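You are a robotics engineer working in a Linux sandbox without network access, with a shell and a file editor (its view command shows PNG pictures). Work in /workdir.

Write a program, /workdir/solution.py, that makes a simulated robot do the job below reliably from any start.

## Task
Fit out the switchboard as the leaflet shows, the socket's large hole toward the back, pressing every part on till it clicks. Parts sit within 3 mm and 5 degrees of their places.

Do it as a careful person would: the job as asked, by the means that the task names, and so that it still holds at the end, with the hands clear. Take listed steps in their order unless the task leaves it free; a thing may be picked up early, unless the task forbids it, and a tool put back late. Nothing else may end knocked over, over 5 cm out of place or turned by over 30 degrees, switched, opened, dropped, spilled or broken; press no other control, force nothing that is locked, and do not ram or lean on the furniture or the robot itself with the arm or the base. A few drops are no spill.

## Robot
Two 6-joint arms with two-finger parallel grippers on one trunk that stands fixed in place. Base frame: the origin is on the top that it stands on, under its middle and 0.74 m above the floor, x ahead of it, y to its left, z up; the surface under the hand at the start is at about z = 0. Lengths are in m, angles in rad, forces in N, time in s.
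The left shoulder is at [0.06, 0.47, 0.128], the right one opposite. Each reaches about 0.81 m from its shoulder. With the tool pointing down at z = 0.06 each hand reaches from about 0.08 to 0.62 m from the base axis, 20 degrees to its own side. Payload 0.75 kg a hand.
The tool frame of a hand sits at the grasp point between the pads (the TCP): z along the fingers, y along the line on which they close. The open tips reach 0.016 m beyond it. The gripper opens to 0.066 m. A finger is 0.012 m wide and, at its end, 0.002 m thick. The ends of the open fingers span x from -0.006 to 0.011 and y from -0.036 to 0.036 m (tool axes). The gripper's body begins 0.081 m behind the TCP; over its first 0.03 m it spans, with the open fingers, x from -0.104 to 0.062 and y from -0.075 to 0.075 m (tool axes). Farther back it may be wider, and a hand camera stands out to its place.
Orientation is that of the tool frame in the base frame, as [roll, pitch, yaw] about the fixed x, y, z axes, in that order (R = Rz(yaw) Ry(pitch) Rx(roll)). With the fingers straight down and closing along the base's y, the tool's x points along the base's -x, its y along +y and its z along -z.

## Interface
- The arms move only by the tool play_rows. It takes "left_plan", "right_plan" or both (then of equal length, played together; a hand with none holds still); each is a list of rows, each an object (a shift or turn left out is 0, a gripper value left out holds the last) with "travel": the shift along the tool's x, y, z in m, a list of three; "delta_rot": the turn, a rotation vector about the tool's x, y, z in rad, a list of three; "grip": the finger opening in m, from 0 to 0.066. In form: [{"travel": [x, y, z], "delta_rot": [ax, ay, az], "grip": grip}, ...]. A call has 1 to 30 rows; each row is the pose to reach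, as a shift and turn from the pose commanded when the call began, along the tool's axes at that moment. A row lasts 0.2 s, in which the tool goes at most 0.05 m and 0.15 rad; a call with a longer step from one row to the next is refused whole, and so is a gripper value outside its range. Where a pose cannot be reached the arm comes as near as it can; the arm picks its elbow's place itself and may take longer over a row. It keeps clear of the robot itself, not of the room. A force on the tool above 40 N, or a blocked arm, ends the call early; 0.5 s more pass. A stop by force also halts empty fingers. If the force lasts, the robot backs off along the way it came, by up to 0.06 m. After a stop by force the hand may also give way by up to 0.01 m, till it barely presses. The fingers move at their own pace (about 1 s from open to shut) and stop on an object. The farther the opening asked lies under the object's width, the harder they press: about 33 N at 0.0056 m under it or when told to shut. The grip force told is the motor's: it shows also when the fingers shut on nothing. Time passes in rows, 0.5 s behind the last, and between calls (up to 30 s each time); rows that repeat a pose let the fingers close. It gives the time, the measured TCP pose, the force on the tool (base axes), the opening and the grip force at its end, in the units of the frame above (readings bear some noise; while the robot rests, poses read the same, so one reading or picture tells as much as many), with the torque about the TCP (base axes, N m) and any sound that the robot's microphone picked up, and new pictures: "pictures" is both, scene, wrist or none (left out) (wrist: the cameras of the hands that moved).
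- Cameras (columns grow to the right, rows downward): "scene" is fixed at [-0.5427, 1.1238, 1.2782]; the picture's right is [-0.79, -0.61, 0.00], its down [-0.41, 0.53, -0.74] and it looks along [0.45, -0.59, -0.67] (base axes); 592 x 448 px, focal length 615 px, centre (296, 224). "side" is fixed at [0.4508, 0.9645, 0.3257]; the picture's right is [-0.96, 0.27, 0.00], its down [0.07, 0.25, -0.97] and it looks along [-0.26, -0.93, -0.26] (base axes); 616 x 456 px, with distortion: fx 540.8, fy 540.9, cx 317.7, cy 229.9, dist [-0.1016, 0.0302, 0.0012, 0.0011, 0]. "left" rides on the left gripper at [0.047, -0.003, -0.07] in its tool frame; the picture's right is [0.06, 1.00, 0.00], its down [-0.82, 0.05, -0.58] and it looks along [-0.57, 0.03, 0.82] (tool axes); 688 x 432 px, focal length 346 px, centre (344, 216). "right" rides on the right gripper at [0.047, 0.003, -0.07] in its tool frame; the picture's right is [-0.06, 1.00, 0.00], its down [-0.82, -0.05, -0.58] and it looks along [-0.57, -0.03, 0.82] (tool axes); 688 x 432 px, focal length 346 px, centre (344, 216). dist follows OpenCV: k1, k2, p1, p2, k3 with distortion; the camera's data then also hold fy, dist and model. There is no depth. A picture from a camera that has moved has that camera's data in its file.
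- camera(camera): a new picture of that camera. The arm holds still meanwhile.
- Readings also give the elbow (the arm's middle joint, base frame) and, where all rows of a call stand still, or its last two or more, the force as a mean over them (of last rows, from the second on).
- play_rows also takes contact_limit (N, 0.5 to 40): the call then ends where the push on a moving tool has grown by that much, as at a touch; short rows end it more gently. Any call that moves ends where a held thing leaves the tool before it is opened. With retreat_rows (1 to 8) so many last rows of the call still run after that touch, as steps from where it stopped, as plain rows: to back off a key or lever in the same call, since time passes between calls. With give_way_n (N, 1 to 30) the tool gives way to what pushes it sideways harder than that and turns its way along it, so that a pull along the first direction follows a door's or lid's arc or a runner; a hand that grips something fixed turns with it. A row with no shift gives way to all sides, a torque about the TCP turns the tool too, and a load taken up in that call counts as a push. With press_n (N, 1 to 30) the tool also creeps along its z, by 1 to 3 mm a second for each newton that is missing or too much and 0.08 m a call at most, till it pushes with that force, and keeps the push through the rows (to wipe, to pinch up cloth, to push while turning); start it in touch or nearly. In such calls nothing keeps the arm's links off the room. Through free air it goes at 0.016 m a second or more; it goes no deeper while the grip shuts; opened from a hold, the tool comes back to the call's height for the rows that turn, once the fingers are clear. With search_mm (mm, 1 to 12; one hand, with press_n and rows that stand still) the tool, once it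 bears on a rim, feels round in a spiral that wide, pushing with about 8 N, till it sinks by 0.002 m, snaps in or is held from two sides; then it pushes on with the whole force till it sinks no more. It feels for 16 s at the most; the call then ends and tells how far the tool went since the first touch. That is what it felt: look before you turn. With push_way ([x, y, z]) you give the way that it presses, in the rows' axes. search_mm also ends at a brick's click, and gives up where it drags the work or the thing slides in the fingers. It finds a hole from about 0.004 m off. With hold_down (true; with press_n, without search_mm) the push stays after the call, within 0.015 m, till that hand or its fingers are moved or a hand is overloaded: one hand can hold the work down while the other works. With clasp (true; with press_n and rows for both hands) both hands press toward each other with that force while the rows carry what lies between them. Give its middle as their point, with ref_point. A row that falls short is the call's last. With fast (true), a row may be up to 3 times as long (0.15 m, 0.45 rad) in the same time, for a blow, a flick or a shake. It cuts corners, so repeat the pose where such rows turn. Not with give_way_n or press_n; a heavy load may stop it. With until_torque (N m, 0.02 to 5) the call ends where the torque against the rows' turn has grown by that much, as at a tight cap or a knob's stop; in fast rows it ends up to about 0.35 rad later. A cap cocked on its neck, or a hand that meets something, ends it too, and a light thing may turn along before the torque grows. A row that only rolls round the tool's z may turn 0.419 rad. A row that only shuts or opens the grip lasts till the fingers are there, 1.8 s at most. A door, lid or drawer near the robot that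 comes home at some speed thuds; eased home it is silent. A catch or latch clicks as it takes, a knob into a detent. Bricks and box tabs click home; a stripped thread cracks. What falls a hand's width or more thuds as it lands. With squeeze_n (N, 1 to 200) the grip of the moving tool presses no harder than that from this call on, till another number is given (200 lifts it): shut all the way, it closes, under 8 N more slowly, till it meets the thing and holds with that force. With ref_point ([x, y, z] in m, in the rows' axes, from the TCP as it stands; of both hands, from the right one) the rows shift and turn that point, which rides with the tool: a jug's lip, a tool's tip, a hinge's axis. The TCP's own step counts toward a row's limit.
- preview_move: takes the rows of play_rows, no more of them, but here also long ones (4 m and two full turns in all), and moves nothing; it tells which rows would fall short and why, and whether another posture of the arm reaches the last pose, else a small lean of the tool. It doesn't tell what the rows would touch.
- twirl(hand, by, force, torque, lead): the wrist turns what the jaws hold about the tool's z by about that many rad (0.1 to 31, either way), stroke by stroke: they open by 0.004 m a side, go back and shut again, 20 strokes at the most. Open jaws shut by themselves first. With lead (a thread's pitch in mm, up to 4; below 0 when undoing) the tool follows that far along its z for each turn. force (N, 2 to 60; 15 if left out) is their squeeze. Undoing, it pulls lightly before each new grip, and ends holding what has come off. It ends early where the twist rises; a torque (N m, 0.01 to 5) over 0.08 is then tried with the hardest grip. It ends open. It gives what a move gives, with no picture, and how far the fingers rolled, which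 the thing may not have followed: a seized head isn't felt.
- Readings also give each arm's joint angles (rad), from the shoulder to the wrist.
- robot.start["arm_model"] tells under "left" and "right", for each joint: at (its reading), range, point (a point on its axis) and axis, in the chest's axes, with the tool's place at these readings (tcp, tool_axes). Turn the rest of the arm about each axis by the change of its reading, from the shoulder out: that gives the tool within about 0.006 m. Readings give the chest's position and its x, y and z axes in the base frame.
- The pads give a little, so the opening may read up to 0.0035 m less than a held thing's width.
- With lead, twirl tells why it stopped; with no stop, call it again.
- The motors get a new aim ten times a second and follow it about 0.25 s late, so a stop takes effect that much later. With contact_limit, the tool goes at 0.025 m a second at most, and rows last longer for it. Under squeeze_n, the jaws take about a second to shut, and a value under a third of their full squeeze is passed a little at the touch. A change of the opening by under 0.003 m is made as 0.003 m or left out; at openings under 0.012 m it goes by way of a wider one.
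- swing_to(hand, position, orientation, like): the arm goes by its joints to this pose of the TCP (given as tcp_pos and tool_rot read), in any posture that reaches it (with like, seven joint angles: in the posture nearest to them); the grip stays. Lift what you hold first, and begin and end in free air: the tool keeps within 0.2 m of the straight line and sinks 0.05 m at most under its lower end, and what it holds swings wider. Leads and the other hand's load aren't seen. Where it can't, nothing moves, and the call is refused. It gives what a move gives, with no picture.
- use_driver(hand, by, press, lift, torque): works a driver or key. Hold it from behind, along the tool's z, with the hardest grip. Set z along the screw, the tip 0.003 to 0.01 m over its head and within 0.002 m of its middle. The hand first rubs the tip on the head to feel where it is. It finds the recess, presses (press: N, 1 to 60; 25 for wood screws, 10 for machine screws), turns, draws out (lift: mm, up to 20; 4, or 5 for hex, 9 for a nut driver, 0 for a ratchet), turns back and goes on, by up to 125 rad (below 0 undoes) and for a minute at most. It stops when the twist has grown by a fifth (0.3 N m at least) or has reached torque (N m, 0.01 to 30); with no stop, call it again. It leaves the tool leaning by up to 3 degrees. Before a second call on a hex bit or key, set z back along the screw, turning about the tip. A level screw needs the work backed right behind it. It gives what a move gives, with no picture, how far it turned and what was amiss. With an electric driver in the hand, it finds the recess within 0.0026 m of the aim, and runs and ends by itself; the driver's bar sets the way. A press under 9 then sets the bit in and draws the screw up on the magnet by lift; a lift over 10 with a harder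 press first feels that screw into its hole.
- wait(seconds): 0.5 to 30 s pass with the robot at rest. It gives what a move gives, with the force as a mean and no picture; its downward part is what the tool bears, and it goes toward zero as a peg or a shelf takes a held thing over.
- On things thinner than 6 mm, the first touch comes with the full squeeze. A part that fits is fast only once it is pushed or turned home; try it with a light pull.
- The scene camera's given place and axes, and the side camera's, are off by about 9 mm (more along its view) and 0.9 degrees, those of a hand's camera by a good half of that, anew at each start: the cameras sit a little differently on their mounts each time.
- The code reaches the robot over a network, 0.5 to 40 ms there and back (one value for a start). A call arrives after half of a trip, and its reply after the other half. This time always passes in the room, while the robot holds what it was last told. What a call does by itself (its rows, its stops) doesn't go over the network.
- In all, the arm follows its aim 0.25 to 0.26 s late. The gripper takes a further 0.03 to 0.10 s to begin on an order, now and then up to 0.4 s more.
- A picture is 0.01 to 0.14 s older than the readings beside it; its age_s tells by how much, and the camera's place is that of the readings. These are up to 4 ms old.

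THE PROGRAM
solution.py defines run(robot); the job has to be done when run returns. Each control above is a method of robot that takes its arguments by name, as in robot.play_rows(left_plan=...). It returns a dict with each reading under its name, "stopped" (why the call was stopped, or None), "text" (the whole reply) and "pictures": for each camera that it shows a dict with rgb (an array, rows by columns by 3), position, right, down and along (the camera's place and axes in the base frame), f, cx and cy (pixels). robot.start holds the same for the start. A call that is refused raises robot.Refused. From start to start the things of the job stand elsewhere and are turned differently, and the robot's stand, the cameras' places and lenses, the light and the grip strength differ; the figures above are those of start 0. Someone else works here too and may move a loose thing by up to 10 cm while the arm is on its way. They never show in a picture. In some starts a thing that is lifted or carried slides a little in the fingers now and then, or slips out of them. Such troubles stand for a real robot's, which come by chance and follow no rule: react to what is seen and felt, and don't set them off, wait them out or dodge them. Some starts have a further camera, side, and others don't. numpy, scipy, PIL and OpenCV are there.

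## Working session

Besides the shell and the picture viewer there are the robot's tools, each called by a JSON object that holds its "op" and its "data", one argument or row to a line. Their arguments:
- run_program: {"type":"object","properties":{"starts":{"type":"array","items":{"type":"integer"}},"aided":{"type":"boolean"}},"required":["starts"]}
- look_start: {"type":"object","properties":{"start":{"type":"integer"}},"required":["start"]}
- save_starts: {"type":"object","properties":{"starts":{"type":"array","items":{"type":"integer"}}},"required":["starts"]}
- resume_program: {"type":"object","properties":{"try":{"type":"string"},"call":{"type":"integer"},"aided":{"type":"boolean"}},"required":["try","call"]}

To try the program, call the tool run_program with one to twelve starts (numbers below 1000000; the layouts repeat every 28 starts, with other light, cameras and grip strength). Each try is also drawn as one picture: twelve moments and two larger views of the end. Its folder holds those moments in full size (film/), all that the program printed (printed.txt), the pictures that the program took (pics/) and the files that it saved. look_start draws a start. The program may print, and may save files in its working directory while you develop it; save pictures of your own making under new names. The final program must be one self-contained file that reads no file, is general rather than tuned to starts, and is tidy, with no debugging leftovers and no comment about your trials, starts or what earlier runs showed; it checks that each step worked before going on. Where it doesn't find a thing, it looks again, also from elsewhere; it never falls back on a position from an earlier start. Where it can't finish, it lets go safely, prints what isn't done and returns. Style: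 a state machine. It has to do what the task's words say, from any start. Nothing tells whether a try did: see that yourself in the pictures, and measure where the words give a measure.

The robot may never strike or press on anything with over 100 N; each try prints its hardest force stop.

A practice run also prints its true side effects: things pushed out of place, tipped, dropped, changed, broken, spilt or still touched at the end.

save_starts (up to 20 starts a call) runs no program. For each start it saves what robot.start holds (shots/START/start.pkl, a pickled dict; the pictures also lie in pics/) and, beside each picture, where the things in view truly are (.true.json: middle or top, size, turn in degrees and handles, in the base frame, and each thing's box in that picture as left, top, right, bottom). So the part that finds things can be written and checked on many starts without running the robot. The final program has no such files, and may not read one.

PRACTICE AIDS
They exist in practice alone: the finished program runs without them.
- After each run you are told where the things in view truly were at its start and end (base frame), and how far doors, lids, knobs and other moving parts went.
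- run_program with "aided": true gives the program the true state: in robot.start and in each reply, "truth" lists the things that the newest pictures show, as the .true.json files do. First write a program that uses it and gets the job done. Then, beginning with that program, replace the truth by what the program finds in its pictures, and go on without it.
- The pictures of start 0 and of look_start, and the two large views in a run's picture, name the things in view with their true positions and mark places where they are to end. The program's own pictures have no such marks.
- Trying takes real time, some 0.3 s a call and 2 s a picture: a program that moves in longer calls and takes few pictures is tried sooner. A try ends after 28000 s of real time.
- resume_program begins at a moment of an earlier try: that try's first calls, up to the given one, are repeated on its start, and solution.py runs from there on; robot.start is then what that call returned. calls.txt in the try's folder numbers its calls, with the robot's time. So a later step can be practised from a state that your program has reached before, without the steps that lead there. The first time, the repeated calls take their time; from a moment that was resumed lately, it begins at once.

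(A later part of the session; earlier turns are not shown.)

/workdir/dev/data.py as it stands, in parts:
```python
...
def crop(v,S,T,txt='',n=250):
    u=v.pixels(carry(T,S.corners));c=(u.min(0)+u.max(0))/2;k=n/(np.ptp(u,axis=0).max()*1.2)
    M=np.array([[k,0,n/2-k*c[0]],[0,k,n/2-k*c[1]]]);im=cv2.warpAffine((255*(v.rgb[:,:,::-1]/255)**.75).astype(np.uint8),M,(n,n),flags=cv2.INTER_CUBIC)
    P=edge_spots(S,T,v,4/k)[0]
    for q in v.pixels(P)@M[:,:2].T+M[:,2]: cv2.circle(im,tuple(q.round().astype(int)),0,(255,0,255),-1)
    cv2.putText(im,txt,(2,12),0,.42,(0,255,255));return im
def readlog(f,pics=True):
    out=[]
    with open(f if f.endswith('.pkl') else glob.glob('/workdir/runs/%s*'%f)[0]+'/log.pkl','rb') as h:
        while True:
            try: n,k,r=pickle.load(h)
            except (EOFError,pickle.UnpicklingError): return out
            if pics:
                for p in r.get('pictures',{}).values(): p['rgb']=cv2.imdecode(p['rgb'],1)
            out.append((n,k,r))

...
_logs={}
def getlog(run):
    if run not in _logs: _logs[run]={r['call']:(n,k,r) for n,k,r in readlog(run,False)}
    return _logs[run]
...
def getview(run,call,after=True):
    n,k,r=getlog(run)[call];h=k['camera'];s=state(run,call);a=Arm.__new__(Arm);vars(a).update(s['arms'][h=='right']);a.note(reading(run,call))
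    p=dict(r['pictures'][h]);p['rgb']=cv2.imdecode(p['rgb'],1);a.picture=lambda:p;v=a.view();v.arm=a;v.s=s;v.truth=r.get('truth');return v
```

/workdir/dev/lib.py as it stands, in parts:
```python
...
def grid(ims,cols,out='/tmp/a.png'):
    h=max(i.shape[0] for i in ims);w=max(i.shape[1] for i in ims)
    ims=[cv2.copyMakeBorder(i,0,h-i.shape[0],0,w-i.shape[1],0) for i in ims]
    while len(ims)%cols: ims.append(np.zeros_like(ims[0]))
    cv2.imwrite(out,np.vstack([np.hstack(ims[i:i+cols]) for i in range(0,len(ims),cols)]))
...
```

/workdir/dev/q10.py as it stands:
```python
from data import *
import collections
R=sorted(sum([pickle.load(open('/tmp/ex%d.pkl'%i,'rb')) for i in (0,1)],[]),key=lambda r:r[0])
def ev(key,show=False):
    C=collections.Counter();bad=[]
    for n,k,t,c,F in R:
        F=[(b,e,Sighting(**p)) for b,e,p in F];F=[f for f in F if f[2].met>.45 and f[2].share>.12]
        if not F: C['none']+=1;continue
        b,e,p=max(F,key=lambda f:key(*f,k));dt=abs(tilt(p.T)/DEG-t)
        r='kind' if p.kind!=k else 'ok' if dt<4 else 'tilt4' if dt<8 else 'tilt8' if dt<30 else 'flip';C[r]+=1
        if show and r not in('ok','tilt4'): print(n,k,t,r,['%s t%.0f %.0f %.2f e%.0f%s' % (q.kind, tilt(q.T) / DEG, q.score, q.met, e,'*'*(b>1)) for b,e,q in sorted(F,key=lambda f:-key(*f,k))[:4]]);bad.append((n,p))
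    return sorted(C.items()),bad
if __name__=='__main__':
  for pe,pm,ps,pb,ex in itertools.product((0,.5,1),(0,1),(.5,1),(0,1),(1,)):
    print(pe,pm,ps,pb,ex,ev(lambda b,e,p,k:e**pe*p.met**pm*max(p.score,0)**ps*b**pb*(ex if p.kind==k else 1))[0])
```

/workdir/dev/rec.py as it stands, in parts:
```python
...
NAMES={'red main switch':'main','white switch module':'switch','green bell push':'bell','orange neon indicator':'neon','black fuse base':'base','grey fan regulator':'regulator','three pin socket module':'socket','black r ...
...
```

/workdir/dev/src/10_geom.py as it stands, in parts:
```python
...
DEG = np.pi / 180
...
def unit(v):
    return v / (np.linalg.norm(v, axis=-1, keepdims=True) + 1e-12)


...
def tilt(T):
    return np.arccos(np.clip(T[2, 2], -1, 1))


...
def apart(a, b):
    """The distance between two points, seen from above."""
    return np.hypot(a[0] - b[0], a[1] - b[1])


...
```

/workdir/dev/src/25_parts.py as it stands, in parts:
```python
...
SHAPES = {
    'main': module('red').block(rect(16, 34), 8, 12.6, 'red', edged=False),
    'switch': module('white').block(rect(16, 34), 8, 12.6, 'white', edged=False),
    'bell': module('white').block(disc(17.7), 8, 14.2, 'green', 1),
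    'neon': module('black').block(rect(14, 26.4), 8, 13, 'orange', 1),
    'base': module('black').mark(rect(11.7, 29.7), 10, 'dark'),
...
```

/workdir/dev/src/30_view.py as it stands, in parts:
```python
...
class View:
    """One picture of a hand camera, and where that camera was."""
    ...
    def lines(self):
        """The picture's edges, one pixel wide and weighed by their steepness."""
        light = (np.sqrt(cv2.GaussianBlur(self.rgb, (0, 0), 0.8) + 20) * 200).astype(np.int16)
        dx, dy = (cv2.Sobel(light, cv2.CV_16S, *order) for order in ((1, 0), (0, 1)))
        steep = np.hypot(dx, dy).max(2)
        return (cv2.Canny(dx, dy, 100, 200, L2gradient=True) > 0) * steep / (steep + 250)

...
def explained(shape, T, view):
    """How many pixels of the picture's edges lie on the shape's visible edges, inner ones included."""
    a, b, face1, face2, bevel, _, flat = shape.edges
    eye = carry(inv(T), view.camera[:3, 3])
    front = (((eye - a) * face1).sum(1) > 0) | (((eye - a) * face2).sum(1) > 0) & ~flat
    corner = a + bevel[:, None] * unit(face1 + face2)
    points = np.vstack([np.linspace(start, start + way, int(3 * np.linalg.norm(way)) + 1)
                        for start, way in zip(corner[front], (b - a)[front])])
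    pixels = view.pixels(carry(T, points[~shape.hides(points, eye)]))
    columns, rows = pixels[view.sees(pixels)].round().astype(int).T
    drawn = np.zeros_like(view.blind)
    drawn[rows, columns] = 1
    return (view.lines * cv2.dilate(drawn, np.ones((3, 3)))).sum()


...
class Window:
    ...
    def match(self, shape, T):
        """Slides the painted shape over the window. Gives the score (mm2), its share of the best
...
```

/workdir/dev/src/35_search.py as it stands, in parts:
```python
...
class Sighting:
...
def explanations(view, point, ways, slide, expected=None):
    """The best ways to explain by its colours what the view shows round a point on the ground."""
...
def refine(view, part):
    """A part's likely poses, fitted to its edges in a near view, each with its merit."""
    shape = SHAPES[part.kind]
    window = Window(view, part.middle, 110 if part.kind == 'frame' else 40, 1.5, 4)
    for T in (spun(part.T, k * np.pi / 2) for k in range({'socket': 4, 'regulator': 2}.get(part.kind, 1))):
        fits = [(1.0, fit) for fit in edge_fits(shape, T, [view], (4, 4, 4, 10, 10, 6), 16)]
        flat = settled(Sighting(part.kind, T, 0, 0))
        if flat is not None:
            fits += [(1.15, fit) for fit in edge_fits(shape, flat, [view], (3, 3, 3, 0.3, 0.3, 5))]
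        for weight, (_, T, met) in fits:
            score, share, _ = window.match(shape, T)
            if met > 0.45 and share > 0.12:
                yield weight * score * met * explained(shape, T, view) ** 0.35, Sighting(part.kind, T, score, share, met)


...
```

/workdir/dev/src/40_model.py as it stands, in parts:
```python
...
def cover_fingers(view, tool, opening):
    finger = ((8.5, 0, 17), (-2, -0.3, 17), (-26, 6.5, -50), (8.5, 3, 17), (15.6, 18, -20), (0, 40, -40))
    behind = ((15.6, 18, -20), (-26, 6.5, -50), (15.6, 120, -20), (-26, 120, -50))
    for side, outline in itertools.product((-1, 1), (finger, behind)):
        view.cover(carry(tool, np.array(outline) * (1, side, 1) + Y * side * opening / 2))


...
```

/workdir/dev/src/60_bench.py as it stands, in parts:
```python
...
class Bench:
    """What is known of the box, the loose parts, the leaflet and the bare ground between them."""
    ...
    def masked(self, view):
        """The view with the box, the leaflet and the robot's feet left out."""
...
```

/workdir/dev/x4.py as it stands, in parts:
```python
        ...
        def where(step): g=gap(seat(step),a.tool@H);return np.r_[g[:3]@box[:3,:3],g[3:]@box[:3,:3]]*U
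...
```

```bash
cd /workdir/runs; for s in 10 15; do echo "#### $s"; grep -E -B16 "does not click" 018_start$s/notes.txt | grep -vE "==|box" | cut -c1-150 | head -70; done; grep -h square 018*/notes.txt | cut -c1-150
```

```text
#### 10
[113]    hold [-0.2  0.   0.  -0.6 -0.1  1.6] 0.84
[115]    hold [ 0.1  0.   0.  -0.1  0.7  0.2] 0.79
[117]    hold [ 0.   0.1  0.  -0.1  0.1 -0. ] 0.83
[120]    peck [ 0. -0.] [ 0.1  0.8 11.9] from [ 1.1  1.3 16.8  0.5  0.   0.1] [ 1.6  0.6 10. ]
[122]    push [1.2 1.  9.3] strain 19.2 [-1.5  4.3 19.3]
[123]    push [1.2 0.9 9.2] strain 22.1 [-2.7  5.8 22.7]
[124]    push [1.2 0.3 7.4] strain 23.3 [-5.   7.  21.6]
[125]    push [ 1.3 -0.4  5.2] strain 24.1 [-6.4  9.6 23.5]
[126]    push [ 1.4 -0.4  5.2] strain 27.0 [-6.  10.7 27.2]
[127]    push [ 1.4 -0.3  5. ] strain 29.9 [-7.5 12.5 30.3]
[128]    push [ 1.7 -0.4  4.5] strain 32.3 [-8.5 13.5 36.7]
[128] TROUBLE the main does not click
--
[182]    hold [ 0.1 -0.  -0.2  0.1 -0.1 -0.1] 0.67
[185]    peck [-0.  0.] [-1.2  1.9 20. ] from [ 0.6  0.3 20.4  0.3  0.  -0.2] [-0.5 -3.3 14.6]
[188]    hold [-0.  -0.   0.1  0.   0.   0. ] 0.67
[191]    peck [0.3 0.3] [ 1.4  0.9 10.3] from [ 1.8 -1.2 18.8  0.1 -0.1 -0.2] [-0.6 -4.   7. ]
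[193]    push [ 1.4  1.1 10.2] strain 23.2 [-3.  -7.8 18.1]
[194]    push [ 1.1  1.1 10. ] strain 26.0 [-3.  -9.3 20.4]
[195]    push [ 1.1  1.2 10. ] strain 28.9 [ -5.6 -11.6  22.8]
[196]    push [0.7 1.5 9.9] strain 31.8 [ -5.9 -13.3  24.4]
[197]    push [0.1 1.6 9.7] strain 34.6 [ -5.7 -13.4  26.9]
[198]    push [-0.4  1.7  9.6] strain 37.5 [ -7.5 -15.3  28.4]
[198] TROUBLE the base does not click
#### 15
[114]    hold [-1.  -0.8  0.4  0.6 -0.5 -1.3] 0.90
[116]    hold [-0.1  0.   0.3  0.2  0.6 -0.2] 0.90
[118]    hold [ 0.1 -0.1 -0.2  0.1  0.1 -0. ] 0.90
[121]    peck [ 0. -0.] [ 0.7 -0.3 11.2] from [-0.5  0.2 18.5 -0.2  0.1 -0.2] [0.1 0.1 9.1]
[123]    push [ 1.5 -0.3  9.3] strain 20.7 [-1.9  4.  21.1]
[124]    push [1.4 1.6 5.1] strain 19.5 [-0.4  2.6 16.3]
[125]    push [1.3 2.6 2.6] strain 20.0 [-0.5  2.5 18.4]
[126]    push [1.3 2.6 2.6] strain 23.0 [-0.8  3.3 23.1]
[127]    push [1.3 2.7 2.5] strain 25.9 [-2.3  5.8 27.5]
[128]    push [1.3 2.9 2.5] strain 28.9 [-3.4  8.5 34.4]
[128] TROUBLE the main does not click
--
[491]    hold [ 0.1 -0.2  0.4  0.   2.6 -0.3] 0.87
[494]    peck [ 0. -0.] [ 0.2 -0.6 13.1] from [-0.3 -0.9 19.3 -0.  -0.  -0.3] [0.6 4.6 7.4]
[497]    hold [ 0.4 -0.2 -0.1  0.2  8.3 -0. ] 0.87
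[500]    peck [-0.1  0.1] [ 0.9 -1.  11.3] from [-0.6 -0.3 18.5  0.1 -0.1 -0. ] [-0.1  0.5  6.6]
[502]    push [ 5.6 -0.9  6.2] strain 16.9 [ 0.5 -3.9  8.5]
[503]    push [ 5.7 -1.   6. ] strain 19.7 [-1.1 -2.9 15.8]
[504]    push [ 5.9 -1.1  5.9] strain 22.5 [-2.3 -1.6 18.7]
[505]    push [ 6.  -1.   5.9] strain 25.5 [-2.5  2.2 24.5]
[506]    push [ 6.9 -0.5  2.3] strain 25.0 [-2.6  0.7 22.5]
[507]    push [ 7.  -0.5  2.2] strain 27.9 [-2.5  3.5 27.1]
[508]    push [ 7.  -0.5  1.8] strain 30.5 [-3.   5.3 31.1]
[509]    push [ 7.1 -0.4  0.7] strain 32.4 [-3.1  6.6 33.4]
[509] TROUBLE the switch does not click
--
[569]    hold [ 0.1 -0.1 -0.3 -0.  -0.1 -0. ] 0.93
[572]    peck [ 1.4 -0.4] [ 2.3 -1.2 15.1] from [-1.2 -2.3 18.2  0.  -0.2 -0.1] [-0.7  1.4 12.1]
[575]    hold [ 0.1 -0.1 -0.2  0.  -0.  -0. ] 0.92
[578]    peck [-0.7  0.2] [ 0.4 -0.1 11.3] from [-0.8  0.6 17.1  0.2  0.2  0. ] [-1.6 -0.2  9.7]
[580]    push [ 0.9  0.3 10.5] strain 20.2 [-1.9  6.  20.6]
[581]    push [1.3 0.9 9.3] strain 22.1 [-1.8  7.7 20.4]
[582]    push [1.8 3.8 4.1] strain 19.9 [-2.   4.4 20.1]
[583]    push [1.8 3.9 4.1] strain 22.9 [-0.7  6.5 23.1]
[584]    push [1.8 3.9 4.1] strain 25.9 [-2.5  8.2 27.5]
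[585]    push [1.7 3.9 4. ] strain 28.8 [-3.3  8.4 29.5]
[586]    push [1.8 3.9 3.9] strain 31.7 [-4.2 13.3 35.9]
[586] TROUBLE the switch does not click
--
[759]    hold [ 0.6  0.2  0.2  0.1  7.2 -0.2] 0.76
[762]    peck [-0.3 -0.3] [-1.1 -0.3 12.7] from [-1.4  1.7 18.9  0.1  0.2 -0. ] [-0.2 -2.8  8.3]
[765]    hold [ 0.   0.1 -0.  -0.2  1.4  0.1] 0.54
[768]    peck [0.1 0.2] [-0.1  1.   9.1] from [ 1.2  0.5 18.3  0.3 -0.1  0.3] [0.7 2.1 2.4]
[770]    push [-2.8  0.9  5.2] strain 15.9 [-0.5 -2.2  7.5]
[771]    push [-2.9  0.9  4.9] strain 18.6 [ 0.   1.  14.8]
[772]    push [-3.   0.9  4.9] strain 21.6 [ 0.5  0.9 18.8]
[773]    push [-3.1  1.   4.8] strain 24.5 [-0.4 -0.3 19.3]
[774]    push [-3.2  1.   4.7] strain 27.4 [-0.1 -3.8 23.3]
[775]    push [-3.4  1.   4.5] strain 30.2 [-0.8 -5.8 28. ]
[776]    push [-3.6  1.   4.3] strain 33.1 [-1.2 -8.2 30.7]
[777]    push [-3.7  1.   4.3] strain 36.0 [ -2.  -10.3  36.1]
[777] TROUBLE the switch does not click
--
[1179]    peck [-0.4  0.5] [-0.3  0.8 15.1] from [ 1.   1.3 16.6  0.2 -0.3 -0.2] [-0.1  5.1 10.3]
[1182]    hold [ 0.9  0.   2.6  0.   0.7 -0.3] 0.65
[1185]    peck [-0.6 -0.6] [ 0.2 -1.8 12.6] from [-1.6  0.6 17.8 -0.  -0.1 -0.2] [-1.7  4.8  6.4]
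[1188]    hold [ 3.4  0.2  1.2  0.9  1.  -1. ] 0.79
[1191]    peck [-1.4  0.7] [-0.6  0.2 11.8] from [ 0.4  1.5 17.   0.   0.1  0. ] [-0.4  0.4  7. ]
[1193]    push [ 3.   1.6 12. ] strain 23.3 [-1.8  3.7 19.7]
[1194]    push [ 3.2  1.6 12.1] strain 26.3 [-1.5  4.6 24.8]
[1195]    push [ 4.  2. 12.] strain 29.2 [-1.1  6.  27.1]
[1196]    push [ 6.9  1.7 11.9] strain 31.9 [-1.9  6.7 21.4]
[1197]    push [ 6.8  1.7 11.8] strain 34.9 [-3.1  7.6 25.6]
[1198]    push [ 7.6  1.6 11. ] strain 37.2 [-1.9  7.3 30.3]
[1198] TROUBLE the switch does not click
--
[1275]    push [0.4 0.8 1.6] strain -5.8 [  3.1 -14.3  -0.8]
[1276]    push [0.9 0.8 1.5] strain -2.9 [  1.5 -10.3   1.1]
[1277]    push [1.1 0.7 1.3] strain -0.0 [  2.9 -13.    4. ]
[1278]    push [1.1 0.8 1.3] strain 3.0 [  1.6 -10.1   6.8]
[280]    square 0.759 0.513 view 43 heading 132 | true regulator [-10.6   0.4   0.7] t0 y132
[309]    square 0.766 0.582 view 53 heading 45 | true regulator [-3.2 -3.5  2.1] t0 y-135
[314]    square 0.781 0.513 view 53 heading 73 | true regulator [0.6 1.5 0.1] t0 y73
[334]    square 0.742 0.471 view 43 heading 120 | true regulator [1.3 1.9 0.8] t0 y-61
```

```bash
cd /workdir/runs; for s in 016_start2 018_start1 018_start21 018_start10; do echo "#### $s"; grep -E "peck|push|heard|== PRESS" $s/notes.txt | sed -E 's/ +/ /g; s/\[ /[/g' | awk '/peck/{printf "\n%s", $0; next} /PRESS/{printf " <%s %s>\n   ", $5,$6; next} {sub(/^\[[0-9]+\] (push)?/,""); printf "%s;", $0}' | cut -c1-330; echo; done
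```

```text
#### 016_start2

[83] peck [-0. -0.] [0.6 0. 10. ] from [1.1 0.7 16.3 0. 0.1 0. ] [0.3 -1.2 2.8] <main left>
    [0.6 0.1 4. ] strain 13.9 [-1.8 1.5 10. ]; [0.8 0.4 2.3] strain 15.2 [-1.9 1.9 16.4]; [0.8 0.4 2.1] strain 18.1 [-3.4 5.3 18.5];heard snap; [0.8 0.2 -1.3] strain 17.7 [-2.1 4.1 18.2];
[153] peck [0. -0.] [-0.1 0.4 11.1] from [0.3 -0.9 16. 0. 0.2 0. ] [-0.8 -0.9 5. ] <base right>
    [-0. 0.5 4.7] strain 19.4 [-1.2 -1. 14.2]; [-0. 0.5 4.2] strain 21.9 [-1.1 -2.3 16.1];heard snap; [-0.1 0.4 0.4] strain 21.0 [-1.8 -3.3 14.4];
[183] peck [-0. 0.] [-0. 0.2 10.5] from [-0.6 -0.3 17.5 -0.3 0. -0.1] [-1.3 1.6 4.6] <neon left>
    [-0.1 0.5 4.2] strain 15.8 [-1.9 2.4 12.7]; [-0.3 0.2 3.4] strain 17.9 [-1.1 2.3 15. ]; [-0.2 0.2 0.4] strain 17.9 [-1.3 4.8 12.2];heard snap; [-0.2 0.4 -1. ] strain 19.5 [-3.3 4.6 18.5];
[214] peck [0. 0.] [0.4 -0.2 10.1] from [0.2 -1. 15.1 -0.1 -0.2 -0.1] [1.3 -0.2 6.3] <switch right>
    [0.1 0.2 3.8] strain 17.7 [-0.5 -2.6 12.4]; [0.4 0.3 2.9] strain 19.8 [-1.2 -2.7 18.1];heard snap; [0.5 0.3 -0.9] strain 19.0 [-1.6 -2.5 15.6];
[242] peck [0. -0.] [1.1 0.3 13.2] from [0. -0.7 18.9 -0.3 0.1 -0. ] [-3.6 -5.4 10.5]
[248] peck [-0.1 -0.2] [-0.3 -0.2 9. ] from [-0.9 0.4 16.8 0.1 0.1 0.2] [0.7 1.5 1. ] <regulator right>
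    [-0.7 0. 0.2] strain 10.9 [0. 1.3 6.2]; [-0.7 0.2 -0. ] strain 13.7 [-1.7 -1. 12.4]; [-0.8 0.2 -0.4] strain 16.4 [-0.7 -0.6 15.8];heard snap; [-0.6 0.1 -1.3] strain 18.5 [-1.8 -2.1 17.5];
[294] peck [-0. 0.] [-0.2 0.2 8.5] from [-0.8 -0.8 16.4 0.2 0.2 0.1] [0.3 -0.6 2. ] <socket left>
    [-0.2 0.4 1.6] strain 11.4 [-1.2 -1.2 9.1]; [0.2 0.5 1. ] strain 13.8 [-0.6 1.3 15.6];heard snap; [-0.2 0.1 -0. ] strain 15.8 [-2.9 4.4 18. ];
[357] peck [0. 0.] [0.4 0.4 9.9] from [-0.5 -1.2 16.4 -0.2 -0.1 -0. ] [0. 0.7 5.2] <switch left>
    [0.3 0.6 4.2] strain 15.0 [-0.4 1.4 11.3]; [0.3 0.7 3.3] strain 17.1 [-1.3 3.2 13.5]; [0.5 0.5 2.2] strain 19.0 [-1.5 4.4 18.3];heard snap; [0.5 0.6 -1.3] strain 18.5 [-1.2 2.9 19.2];
[385] peck [-0. 0.] [0.6 0.2 9.3] from [0.7 0.1 16.5 -0. -0.1 0.1] [1.8 -2.8 5.2] <switch left>
    [0.4 0.4 4. ] strain 14.9 [0.1 1.6 11.7]; [0.6 0.6 2.9] strain 16.8 [-2.6 7.9 12.2]; [0.6 0.6 2.8] strain 19.7 [-3. 7.5 14.8];heard snap; [0.7 0.4 -1.1] strain 18.8 [-0.9 4.9 16. ];
[438] peck [-0. 0.] [-0.8 0.2 13. ] from [0.9 -0. 17. 0. -0.1 -0. ] [-0.2 -0.5 13. ]
[444] peck [-0.1 -0.2] [-0.2 0.2 10.9] from [-0.9 -0.1 17.3 -0.1 -0. 0.3] [0. -1. 3.4] <switch right>
    [0. 0.5 4.5] strain 15.2 [-2.1 -3.5 10.6]; [-0. 0.4 3.4] strain 17.1 [-0.9 -1.7 16.1];heard snap; [-0.1 0.4 -0.6] strain 16.1 [-1.3 -3.3 13.4];
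[509] peck [-0. 0.] [0. 1.9 14.5] from [1.6 -0.5 16.5 0. -0.2 0.2] [-0.8 -1.3 15.9]
[515] peck [0.1 0.2] [-0.5 0.1 13.1] from [1.3 -0.1 16.3 0. -0.2 -0.2] [0.2 -1.6 12.8]
[521] peck [-0. 0.3] [-0.1 -0.2 10. ] from [0.2 -0.3 16.5 -0. -0. 0.3] [-0.4 -2.3 5.7] <bell right>
    [-0.1 0.1 4.1] strain 14.1 [-2.4 -6.2 11.5]; [-0.1 0.1 3.6] strain 16.6 [-2.2 -5.6 15.2];heard snap; [-0.3 0.1 -0.6] strain 15.3 [-1.1 -4.4 15.3];
[582] peck [0. 0.] [0.3 0.1 2.7] from [-1.2 -1.5 7.8 -0.1 0.2 0.1] [-0.7 -0.9 3.3] <knob right>
    [0.2 -0.1 0.4] strain 10.2 [-1.7 -0.8 4.7]; [0.2 -0.2 -0.3] strain 12.5 [-1.1 -0.1 11.9]; [0.2 -0.2 -0.4] strain 15.4 [-2.3 -3.3 15.3];heard snap; [0.4 -0.3 -1.4] strain 17.4 [-3.9 -5. 17.7];
[612] peck [0. -0.] [0.4 0.5 6.3] from [0.1 0.1 9.6 0.1 0.2 0.2] [-0.3 0.5 9.8]
[618] peck [-0.2 0.2] [0.7 0. 6.4] from [0.4 0.2 9.8 0. -0.1 -0. ] [-0.2 1.4 9.1]
[624] peck [-0.6 -0.1] [0.8 0.2 5.4] from [0.4 0.3 9.5 0.1 0.1 0. ] [1.1 -1.2 8.3]
[630] peck [-0.1 -0.5] [0.6 0.4 5.5] from [1.1 0.3 9.5 0.3 -0.2 0.1] [0.9 -1.8 8.9]
[636] peck [0.4 -0.1] [0.7 0.3 6.3] from [0.5 0.2 9.5 0.2 -0.2 -0. ] [-0.9 1.3 9.3]
[642] peck [-0.3 0.4] [0.6 0.9 6.9] from [0. 0. 9.5 0. -0. -0.1] [-0.2 -0.9 14.3]
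[648] peck [-0.4 1.3] [0.4 1.5 8. ] from [1.8 0.2 10.1 -0. -0.1 -0.1] [1.5 -0.7 14.6]
[654] peck [0.3 -0.4] [0.4 0.6 5.4] from [-0.7 -0.9 9.8 0. -0. -0.2] [0.7 -0.1 9.4]
[660] peck [-1.7 -1.2] [0.3 -0.4 6.6] from [-1.5 0.7 9.5 -0.2 -0.1 -0.1] [0.9 -0.2 8. ]
[666] peck [1. -0.] [2.8 -0.8 8.1] from [-0.7 -2.5 10.2 -0.1 -0.1 -0. ] [-0.1 -0.3 15.6]
[672] peck [-0.3 1.5] [0.5 1.9 8. ] from [1.6 -0.1 9.9 -0.2 0. 0.1] [-1.5 -0.1 15.4]
[678] peck [-1.2 -0.5] [0.4 -0.5 6.7] from [0.1 1.3 10.2 0.2 -0.2 0.1] [2.1 0.3 7.6]
[684] peck [-0.4 0.5] [0.4 0.4 5.7] from [-0.1 -0.3 8.8 -0. 0.1 -0.2] [-0.5 -0.6 7.9]

#### 018_start1

[85] peck [-0. 0.] [-0.1 0.3 10.7] from [-1. 1.2 16.2 0.3 0.2 -0. ] [-0.5 -0.1 3.8] <main left>
    [-0. 0.5 4.5] strain 14.7 [-0.9 2.7 10.5]; [-0.2 0.7 3.9] strain 17.1 [-1.7 4.8 14.1]; [0.2 0.5 2.9] strain 19.1 [-4. 7.2 18.4];heard snap; [-0.1 0.6 -0.3] strain 18.8 [-5. 8.2 20.3];
[116] peck [-0. 0.] [-0.1 0.1 10.8] from [-0.3 -0.4 19.2 -0. 0.1 -0.4] [-4.1 -7.2 3.2] <base right>
    [-0. 0.7 4.4] strain 17.8 [1.7 0.4 13.2]; [0. 0.7 4.2] strain 20.5 [-0.4 -1.3 15.2]; [-0.3 0.6 4. ] strain 23.3 [-1.8 -3.6 17.8];heard snap; [-0.2 0.8 0.4] strain 22.7 [-1.4 -2.9 16.8];
[147] peck [0. 0.] [-0.1 -0.1 10.1] from [-0.3 -0.4 18.7 -0. 0.1 -0.2] [1.7 -2. 3.8] <neon left>
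    [-0.1 0.8 3.6] strain 14.7 [1.9 -2.2 12.2]; [-0.4 0.7 2.9] strain 17.0 [0.9 -0.2 15.4]; [-0.4 0.7 2.7] strain 19.8 [-2.9 5. 16.4]; [-0.4 0.6 0.3] strain 20.4 [-2.2 3.6 15. ];heard snap; [-0.3 0.8 -1.1] strain 22.0 [-1.7 4.2 19.1];
[265] peck [-0. 0.] [0.1 0.3 10.8] from [1.7 0.4 20. 0.3 0. -0.2] [-0.3 -1.8 5. ] <switch right>
    [0.1 0.4 4.9] strain 16.1 [-2.1 -3.6 10.8]; [0. 0.5 4.1] strain 18.2 [-2.5 -3.9 14.7]; [0.3 0.3 3.4] strain 20.5 [-3. -6.8 17.5];heard snap; [0.2 0.5 -0.4] strain 19.7 [-3.3 -5.9 15.2];
[297] peck [0. -0.] [-0.3 0.8 8.3] from [0. 0.3 19. 0.1 -0.2 0. ] [0. 0.1 2.2] <regulator right>
    [-0. 1. 1.2] strain 11.9 [0. -1.4 8.7]; [-0. 1. 1.] strain 14.7 [-2.9 -4.3 12.9];heard snap; [0.1 0.5 -0.2] strain 16.4 [-4.9 -7.6 13.6];
[326] peck [-0. -0.] [0. 0.4 9.3] from [0.1 -0.5 19.2 0. -0. -0.2] [0.9 -0.6 2.6] <socket left>
    [-0.1 0.3 1.8] strain 11.3 [0.3 -0.4 9.9]; [-0.1 0.2 1.1] strain 13.6 [0.2 2.1 16. ];heard snap; [-0.6 -0.1 0.3] strain 15.7 [-1.1 2.9 18.2];
[389] peck [-0. 0.] [-0.7 0.8 13.9] from [0.3 -0.3 19. 0.1 -0.1 -0. ] [-0.4 2.4 9.1]
[395] peck [0.2 0.1] [1.4 0.3 15.2] from [-1.4 -0.4 17.7 0.1 0. -0.1] [0.6 0. 11. ]
[401] peck [-0.7 0. ] [0.1 0.1 10.1] from [-0.4 1. 16.4 0.1 0.1 -0.1] [0.6 -1. 4.4] <switch left>
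    [0.2 0.3 4.1] strain 14.0 [-0.4 1.4 11. ]; [0.2 0.3 3.6] strain 16.5 [-1.1 3.5 13.9]; [0.4 0.2 2.5] strain 18.4 [-0.6 3.2 17.1]; [0.2 0.4 -0.2] strain 18.6 [-0.9 2.6 15.5];heard snap; [0.4 0.7 -1.3] strain 20.5 [-1.3 4.8 20.9];
[432] peck [0. -0.] [0.8 -0.3 13.6] from [-0.8 -0.7 17.9 0. 0.1 -0.3] [-0.8 4.9 13.9]
[438] peck [0.3 -0.2] [1.1 -0.5 14.1] from [-0.9 -1.3 19. -0.2 0.1 -0.2] [-0.8 4.5 13.8]
[444] peck [-0.2 0.3] [0.7 0.8 14.1] from [1.1 0.6 18.5 -0. -0. 0.2] [0.3 5.1 14.2]
[450] peck [0. 0.9] [-0.3 0.7 10.8] from [-0.5 0.5 16.9 0.1 -0. 0.1] [0.4 0.8 6.3] <switch left>
    [-0.2 0.5 4.2] strain 14.5 [-2.4 9.2 15.3]; [-0.3 0.9 3.6] strain 16.9 [-4. 10.2 17.1];heard snap; [0.2 0.7 -0.2] strain 16.0 [-4.4 10.9 16.7];

#### 018_start21

[102] peck [0. 0.] [1. 0.3 13.7] from [0.9 -1. 18.8 -0.2 -0.1 0.2] [-0.9 1.5 11.8]
[108] peck [-0.2 0.2] [0.2 0. 11. ] from [-0.1 0.2 17.2 -0.1 0.1 -0.1] [-1.3 -0.2 4.6] <main left>
    [0.1 0. 4.5] strain 14.6 [-3.3 3.6 13.2]; [0.1 0.1 3.8] strain 16.9 [-3.8 6.5 16.8];heard snap; [0.2 0.2 -0.2] strain 15.9 [-3.8 6.8 13.3];
[137] peck [0. 0.] [-0.3 0.2 10.4] from [-0.1 -0.7 17.4 0. -0. 0.3] [-2.9 -3.4 4.4] <base right>
    [-0.3 0.6 4.5] strain 18.5 [-0.5 -0.3 14.6]; [-0.2 0.6 4.3] strain 21.3 [-1.5 -1.9 15.3]; [-0.3 0.6 4.3] strain 24.3 [-3.2 -7.5 16.5];heard snap; [-0.6 0.7 0.1] strain 23.1 [-4.1 -6.3 17.7];
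[202] peck [0. 0.] [0.7 1. 13.1] from [0.8 0.2 20. -0. -0.4 -0.1] [-3.2 4.7 8.3]
[208] peck [-0.2 -0. ] [-0.2 -0.2 9.6] from [-0.1 0.6 17.2 -0.1 -0. -0.1] [-1.3 3.6 4.6] <neon left>
    [-0.2 0.4 4.2] strain 17.3 [-2. 4.8 12.8]; [-0.3 0. 2.8] strain 18.9 [-2.2 1.4 17.8];heard snap; [-0.5 0.1 -0.9] strain 18.2 [-1.9 2.7 12.1];
[238] peck [-0. 0.] [-0.4 0.3 10.2] from [-0.5 -0.9 16.5 -0.2 0.2 -0.2] [0. 1. 3.5] <switch right>
    [-0.2 0.3 4.2] strain 16.3 [-0.8 -1.3 11.5]; [-0.2 0.2 3.3] strain 18.4 [-2. -1.1 15.3]; [-0.2 0.2 2.8] strain 20.9 [-3.4 -2.7 17.6];heard snap; [-0.3 0.3 -0.6] strain 20.5 [-2.1 -2.7 15.8];

#### 018_start10

[120] peck [0. -0.] [0.1 0.8 11.9] from [1.1 1.3 16.8 0.5 0. 0.1] [1.6 0.6 10. ] <main left>
    [1.2 1. 9.3] strain 19.2 [-1.5 4.3 19.3]; [1.2 0.9 9.2] strain 22.1 [-2.7 5.8 22.7]; [1.2 0.3 7.4] strain 23.3 [-5. 7. 21.6]; [1.3 -0.4 5.2] strain 24.1 [-6.4 9.6 23.5]; [1.4 -0.4 5.2] strain 27.0 [-6. 10.7 27.2]; [1.4 -0.3 5. ] strain 29.9 [-7.5 12.5 30.3]; [1.7 -0.4 4.5] strain 32.3 [-8.5 13.5 36.7];
[155] peck [0. 0.] [0.8 -0.3 9.9] from [-1. -0.1 17.8 0.2 -0.2 -0.5] [0.3 -1.9 4.5] <main left>
    [0.7 0.1 4.6] strain 14.8 [-1.1 0.5 8.3]; [0.7 0.2 3.6] strain 16.8 [-1.4 2.6 12.5]; [1. 0. 2.7] strain 18.9 [-2.1 3.2 17.2];heard snap; [0.7 0.2 -0.7] strain 18.5 [-2.8 4.4 18.1];
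[185] peck [-0. 0.] [-1.2 1.9 20. ] from [0.6 0.3 20.4 0.3 0. -0.2] [-0.5 -3.3 14.6]
[191] peck [0.3 0.3] [1.4 0.9 10.3] from [1.8 -1.2 18.8 0.1 -0.1 -0.2] [-0.6 -4. 7. ] <base right>
    [1.4 1.1 10.2] strain 23.2 [-3. -7.8 18.1]; [1.1 1.1 10. ] strain 26.0 [-3. -9.3 20.4]; [1.1 1.2 10. ] strain 28.9 [-5.6 -11.6 22.8]; [0.7 1.5 9.9] strain 31.8 [-5.9 -13.3 24.4]; [0.1 1.6 9.7] strain 34.6 [-5.7 -13.4 26.9]; [-0.4 1.7 9.6] strain 37.5 [-7.5 -15.3 28.4];
[227] peck [0. -0.] [0.3 0.3 10.9] from [1. 0.1 17. -0.2 0. -0.1] [0.7 0.7 4.9] <base left>
    [0.3 0.4 4.8] strain 15.8 [-4.4 7.1 11.7]; [0.3 0.5 4.5] strain 18.5 [-2.5 4.4 15.5]; [0.2 0.5 3.7] strain 20.7 [-4.1 7.1 18.4];heard snap; [0.3 0.6 0.5] strain 20.5 [-2. 4.7 19.4];
[255] peck [0. -0.] [0.3 -0.1 10.4] from [-1. 1.6 15.7 0.3 0.3 0. ] [-0.2 -1.2 3.7] <neon left>
    [0.4 0.2 4.4] strain 16.2 [-2. 2.4 9.4]; [0.4 -0. 3.5] strain 18.3 [-2.8 2.1 12.3]; [0.4 0.2 2.7] strain 20.4 [-1.6 2.5 16.5];heard snap; [0.5 0.2 -1.3] strain 19.4 [-2.2 2.3 15. ];
[292] peck [0. -0.] [-0.4 0.2 9.8] from [0.2 -0.9 16.8 -0. 0.1 -0.2] [-2.6 -3.6 3.2] <switch right>
    [-0.4 0.4 4. ] strain 15.4 [-0.7 -2.2 10.7]; [-0.4 0.4 2.8] strain 17.2 [-0.4 -1.1 14.1]; [-0.4 0.5 2.5] strain 19.9 [-2.6 -5.9 15. ];heard snap; [-0.4 0.7 -1.2] strain 19.2 [-1.1 -2.1 16.9];
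[327] peck [-0. -0.] [-0. 0.1 10. ] from [-0.5 -0.3 17.9 -0.3 0.1 0.1] [0.1 1.1 1.8] <regulator right>
    [-0.2 0.4 0.9] strain 10.6 [0.5 0.1 6.2]; [-0.2 0.5 0.8] strain 13.5 [-0.8 -2.9 12.1]; [-0.4 0.7 0.7] strain 16.3 [-1.8 -6.1 15.4]; [-0.4 0.8 0.6] strain 19.2 [-2.8 -6.9 18.4]; [-0.4 0.8 0.6] strain 22.2 [-5.9 -12.5 22.9];heard snap; [-0.4 0.7 -0.6] strain 24.0 [-7.3 -12.7 25.4];
[359] peck [-0. 0.] [0.7 0.7 13.9] from [0.3 -0.4 16.7 0.1 0.1 -0.1] [0. 0.2 14.7]
[365] peck [-0. 0.2] [-0.1 -0.3 8.7] from [0.1 -0.2 18.5 0.1 -0. -0.2] [-0.5 1.4 1.7] <socket left>
    [0.2 -0.2 1.5] strain 10.5 [-0.2 0.7 10. ]; [0.2 -0.2 1.1] strain 13.0 [-0.3 1.9 13.9];heard snap; [0. -0.2 -0.3] strain 14.6 [-2.1 2.8 16.9];
[422] peck [0. 0.] [0.2 -0.3 9.7] from [-0. -1.1 22.2 -0.4 -0.1 -0.1] [0.9 -1. 3.6] <switch left>
    [0.3 0.2 3.7] strain 14.0 [-0.9 1.1 11.6]; [0.2 0.2 2.6] strain 15.9 [-1.8 3.7 14.6]; [0.5 0.2 2.2] strain 18.5 [-1.4 5. 17.4];heard snap; [0.3 0.5 -1.5] strain 17.8 [-0.5 3. 18.2];
```

```bash
cd /workdir/dev; python3 - <<'E'
from data import *
L=getlog('018_start21');print(L[254][2]['text'][-900:])
L=getlog('018_start10');print(L[115][2]['truth'][:2])
E
```

```text
p_pos: [0.3285, 0.4334, 0.2367]
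left_tool_rot: [3.135, -0.044, 3.135]
left_wrist_force: [1.3, -0.1, -0.6]
left_moment: [0.02, 0.0, 0.0]
left_opening: 0.0658
left_gripper_force: 0.2
left_joint angles: [0.136, -0.262, 0.0, 1.822, 0.0, 1.627, 0.129]
left_elbow: [0.0401, 0.4729, 0.4331]
right_tcp_pos: [0.1655, -0.3642, 0.0764]
right_tool_rot: [-3.119, 0.6, 1.686]
right_wrist_force: [-0.2, -0.2, 2.5]
right_moment: [-0.13, 0.07, -0.07]
right_opening: 0.0658
right_gripper_force: 0.1
right_joint angles: [1.152, -0.168, 0.0, 2.435, -0.274, 1.422, 2.731]
right_elbow: [0.0639, -0.4619, 0.4341]
right hand out of reach, approached as far as the arm can: row 4 (row 4: the arm would meet the robot's body; short by 0.006 m and 0.017 rad)
right joints allow a turn about the tool's z of: [0.175, 0.0]
chest position: [-0.0001, -0.0001, 0.1282]
chest axes: [[1.0, 0.0, 0.0], [0.0, 1.0, 0.0], [0.0, 0.0, 1.0]]
[{'name': 'switchboard box', 'centre': [0.293, 0.007, 0.019], 'size': [0.2, 0.156, 0.038], 'yaw': -90.0, 'tilt': 0, 'foot_top_z': [0.0, 0.038]}, {'name': 'red main switch', 'centre': [0.331, 0.066, 0.089], 'size': [0.022, 0.045, 0.028], 'yaw': -87.0, 'tilt': 10, 'foot_top_z': [0.071, 0.107]}]
```

```bash
cd /workdir/dev
cat > ds.py <<'E'
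from data import *
import re
def build(runs):
    out=[]
    for run in runs:
        d=glob.glob('/workdir/runs/%s*'%run)[0];st=None;role=None
        for line in open(d+'/notes.txt'):
            m=re.match(r'\[(\d+)\]\s+(\S+) ?(\S*)',line)
            if not m: continue
            c,w,w2=int(m[1]),m[2],m[3]
            if w=='==': st=w2;continue
            if w not in('examine','second','hold','seated','close'): continue
            if w=='close' and out and out[-1]['call']==c and out[-1]['run']==run: continue
            w='examine' if w=='close' else w
            v=getview(run,c);fs=sorted((int(os.path.basename(f).split('_')[0]),os.path.getmtime(f),f) for f in glob.glob(d+'/states/*.pkl'))
            s=pickle.load(open([f for n,_,f in fs if n<c][-1],'rb'));later=[f for n,_,f in fs if n>=c]
            if not later or s['part'] is None: continue
            s2=pickle.load(open(later[0],'rb'))
            out.append(dict(run=run,call=c,role=w if w!='hold' else 'hold_'+st,png=getlog(run)[c][2]['pictures'][v.arm.name]['rgb'],pic={k:getlog(run)[c][2]['pictures'][v.arm.name][k] for k in('f','cx','cy')},
              camera=v.camera,cast=v.cast,tool=v.arm.tool,opening=v.arm.opening,truth=[t for t in v.truth or [] if t['name'] in NAMES or 'box' in t['name']],s=s,s2=s2,hand=v.arm.name))
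        _logs.clear()
    return out
from data import _logs
def V(o):
    v=View(dict(rgb=cv2.imdecode(o['png'],1),**o['pic']),o['camera'],o['cast']);cover_fingers(v,o['tool'],o['opening']);return v
def bench_of(s):
    b=Bench([a['shoulder'] for a in s['arms']]);vars(b).update(s['bench']);b.loose=[Sighting(**p) for p in s['loose']];return b
def true_of(o,point):
    c=[t for t in o['truth'] if t['name'] in NAMES]
    if not c: return None
    t=min(c,key=lambda t:np.linalg.norm(np.array(t['centre'])*1e3-point));return dict(t,kind=NAMES[t['name']],c=np.array(t['centre'])*1e3)
if __name__=='__main__':
    D=build(sys.argv[2:]);pickle.dump(D,open(sys.argv[1],'wb'))
    import collections;print(collections.Counter(o['role'] for o in D))
E
time python3 ds.py /tmp/d18.pkl 016_start2 017_start2 018_start4 018_start8 018_start21 018_start15 018_start1/ 018_start10 2>&1 | tail -3
```

```text
    for line in open(d+'/notes.txt'):
                ~~~~^^^^^^^^^^^^^^^^
FileNotFoundError: [Errno 2] No such file or directory: '/workdir/runs/018_start1/film/notes.txt'
real	0m5.674s
user	0m4.068s
sys	0m0.959s
```

```bash
cd /workdir/dev; python3 - <<'E'
s=open('data.py').read()
s=s.replace("glob.glob('/workdir/runs/%s*'%f)[0]","rundir(f)").replace("glob.glob('/workdir/runs/%s*'%run)[0]","rundir(run)")
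s=s.replace("def readlog(","def rundir(r): return sorted(glob.glob('/workdir/runs/%s*'%r),key=len)[0]\ndef readlog(")
open('data.py','w').write(s)
s=open('ds.py').read().replace("glob.glob('/workdir/runs/%s*'%run)[0]","rundir(run)");open('ds.py','w').write(s)
p='src/30_view.py';s=open(p).read()
s=s.replace('''    front = (((eye - a) * face1).sum(1) > 0) | (((eye - a) * face2).sum(1) > 0) & ~flat
    corner = a + bevel[:, None] * unit(face1 + face2)
''','''    front1, front2, bend = ((eye - a) * face1).sum(1) > 0, ((eye - a) * face2).sum(1) > 0, (face1 * face2).sum(1)
    front = np.where(flat, front1, (front1 != front2) | front1 & (bend < 0.5))
    corner = a + (bevel / (1 + bend))[:, None] * (face1 + face2)
''')
s=s.replace("return (cv2.Canny(dx, dy, 100, 200, L2gradient=True) > 0) * steep / (steep + 250)","return (cv2.Canny(dx, dy, 150, 300, L2gradient=True) > 0) * steep ** 2 / (steep ** 2 + 300 ** 2)")
open(p,'w').write(s)
E
time python3 ds.py /tmp/d18.pkl 016_start2 017_start2 018_start4 018_start8 018_start21 018_start15 018_start1 018_start10 2>&1 | tail -3
cat > q15.py <<'E'
from ds import *
import lib
D=[o for o in pickle.load(open('/tmp/d18.pkl','rb')) if o['role']=='examine'];R=[];t0=time.time()
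for n,o in list(enumerate(D))[int(sys.argv[1])::2]:
    b=bench_of(o['s']);v=b.masked(V(o));seen=Sighting(**o['s']['part']);t=true_of(o,seen.middle)
    if t is None or apart(t['c'],seen.middle)>20: continue
    F=[]
    for r in explanations(v,seen.middle*(1,1,0)+Z*3,[w for w in b.ways if (w[0]=='frame')==(seen.kind=='frame')],16,seen.kind):
        if r.share>.1:
            for m,p in refine(v,r): e=explained(SHAPES[p.kind],p.T,v);F.append((m/(p.score*p.met*e**.35+1e-9),e,vars(p)))
    R.append((n,t['kind'],t['tilt'],seen.kind,F))
pickle.dump(R,open('/tmp/ex%s.pkl'%sys.argv[1],'wb'));print(len(R),time.time()-t0)
E
export OMP_NUM_THREADS=1; (python3 q15.py 0 & python3 q15.py 1; wait); python3 - <<'E'
from q10 import *
for pe in (0,0.35,0.7,1):
  for pm in (0,1,2): print(pe,pm,ev(lambda b,e,p,k:e**pe*p.met**pm*max(p.score,0)*b)[0])
r,bad=ev(lambda b,e,p,k:e**.7*p.met*max(p.score,0)*b,True);print(r)
E
```

```text
Counter({'examine': 188, 'hold_INSERT': 147, 'hold_CARRY': 117, 'second': 101, 'hold_ALIGN': 60, 'seated': 44})
91 55.242480993270874
93 56.13029074668884
0 0 [('ok', 176), ('tilt4', 3), ('tilt8', 5)]
0 1 [('ok', 180), ('tilt4', 2), ('tilt8', 2)]
0 2 [('ok', 181), ('tilt4', 1), ('tilt8', 2)]
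0.35 0 [('ok', 180), ('tilt4', 2), ('tilt8', 2)]
0.35 1 [('kind', 1), ('ok', 180), ('tilt4', 2), ('tilt8', 1)]
0.35 2 [('kind', 1), ('ok', 181), ('tilt4', 1), ('tilt8', 1)]
0.7 0 [('kind', 1), ('ok', 180), ('tilt4', 3)]
0.7 1 [('kind', 1), ('ok', 180), ('tilt4', 2), ('tilt8', 1)]
0.7 2 [('kind', 1), ('ok', 181), ('tilt4', 1), ('tilt8', 1)]
1 0 [('kind', 1), ('ok', 180), ('tilt4', 3)]
1 1 [('kind', 1), ('ok', 179), ('tilt4', 3), ('tilt8', 1)]
1 2 [('kind', 1), ('ok', 180), ('tilt4', 2), ('tilt8', 1)]
real	0m8.257s
user	0m6.150s
sys	0m2.131s
Traceback (most recent call last):
  File "<stdin>", line 4, in <module>
  File "/workdir/dev/q10.py", line 11, in ev
    if show and r not in('ok','tilt4'): print(n,k,t,r,['%s t%.0f %.0f %.2f e%.0f%s' % (q.kind, tilt(q.T) / DEG, q.score, q.met, e,'*'*(b>1)) for b,e,q in sorted(F,key=lambda f:-key(*f,k))[:4]]);bad.append((n,p))
                                                                                                                                  ~~~^^~~~~
TypeError: can't multiply sequence by non-int of type 'numpy.bool'
```

```bash
cd /workdir/dev; sed -i "s/'\*'\*(b>1)/'*'*int(b>1.05)/" q10.py; sed -i 's/explained(shape, T, view) \*\* 0.35/explained(shape, T, view) ** 0.7/' src/35_search.py; sed -i 's/e\*\*.35+1e-9/e**.7+1e-9/' q15.py; python3 - <<'E'
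from q10 import *
from ds import *
r,bad=ev(lambda b,e,p,k:e**.7*p.met*max(p.score,0)*b,True);print(r)
D=[o for o in pickle.load(open('/tmp/d18.pkl','rb')) if o['role']=='examine']
ims=[crop(V(D[n]),SHAPES[p.kind],p.T,'%d %s t%.0f'%(n,p.kind,tilt(p.T)/DEG),400) for n,p in bad]
D=[o for o in pickle.load(open('/tmp/d18.pkl','rb')) if o['role']=='hold_CARRY'];seen={}
for o in D:
    k=o['s']['part']['kind'];T=o['tool']@o['s2']['f']['hold'] if o['s2']['f']['hold'] is not None else None
    if T is None or tilt(T)>.4: continue
    seen[k]=seen.get(k,0)+1
    if seen[k]==1 or k=='switch' and seen[k] in(5,9): ims.append(crop(V(o),SHAPES[k],T,k,400))
grid(ims,4)
E
```

```text
104 switch 111 kind ['bell t112 1082 0.94 e507', 'switch t112 1111 0.93 e491', 'bell t112 1082 0.92 e517', 'bell t112 1084 0.93 e496']
142 switch 103 tilt8 ['switch t85 808 0.84 e357*', 'switch t85 808 0.83 e357*', 'switch t85 808 0.83 e356*', 'switch t85 808 0.82 e357*']
[('kind', 1), ('ok', 180), ('tilt4', 2), ('tilt8', 1)]
```

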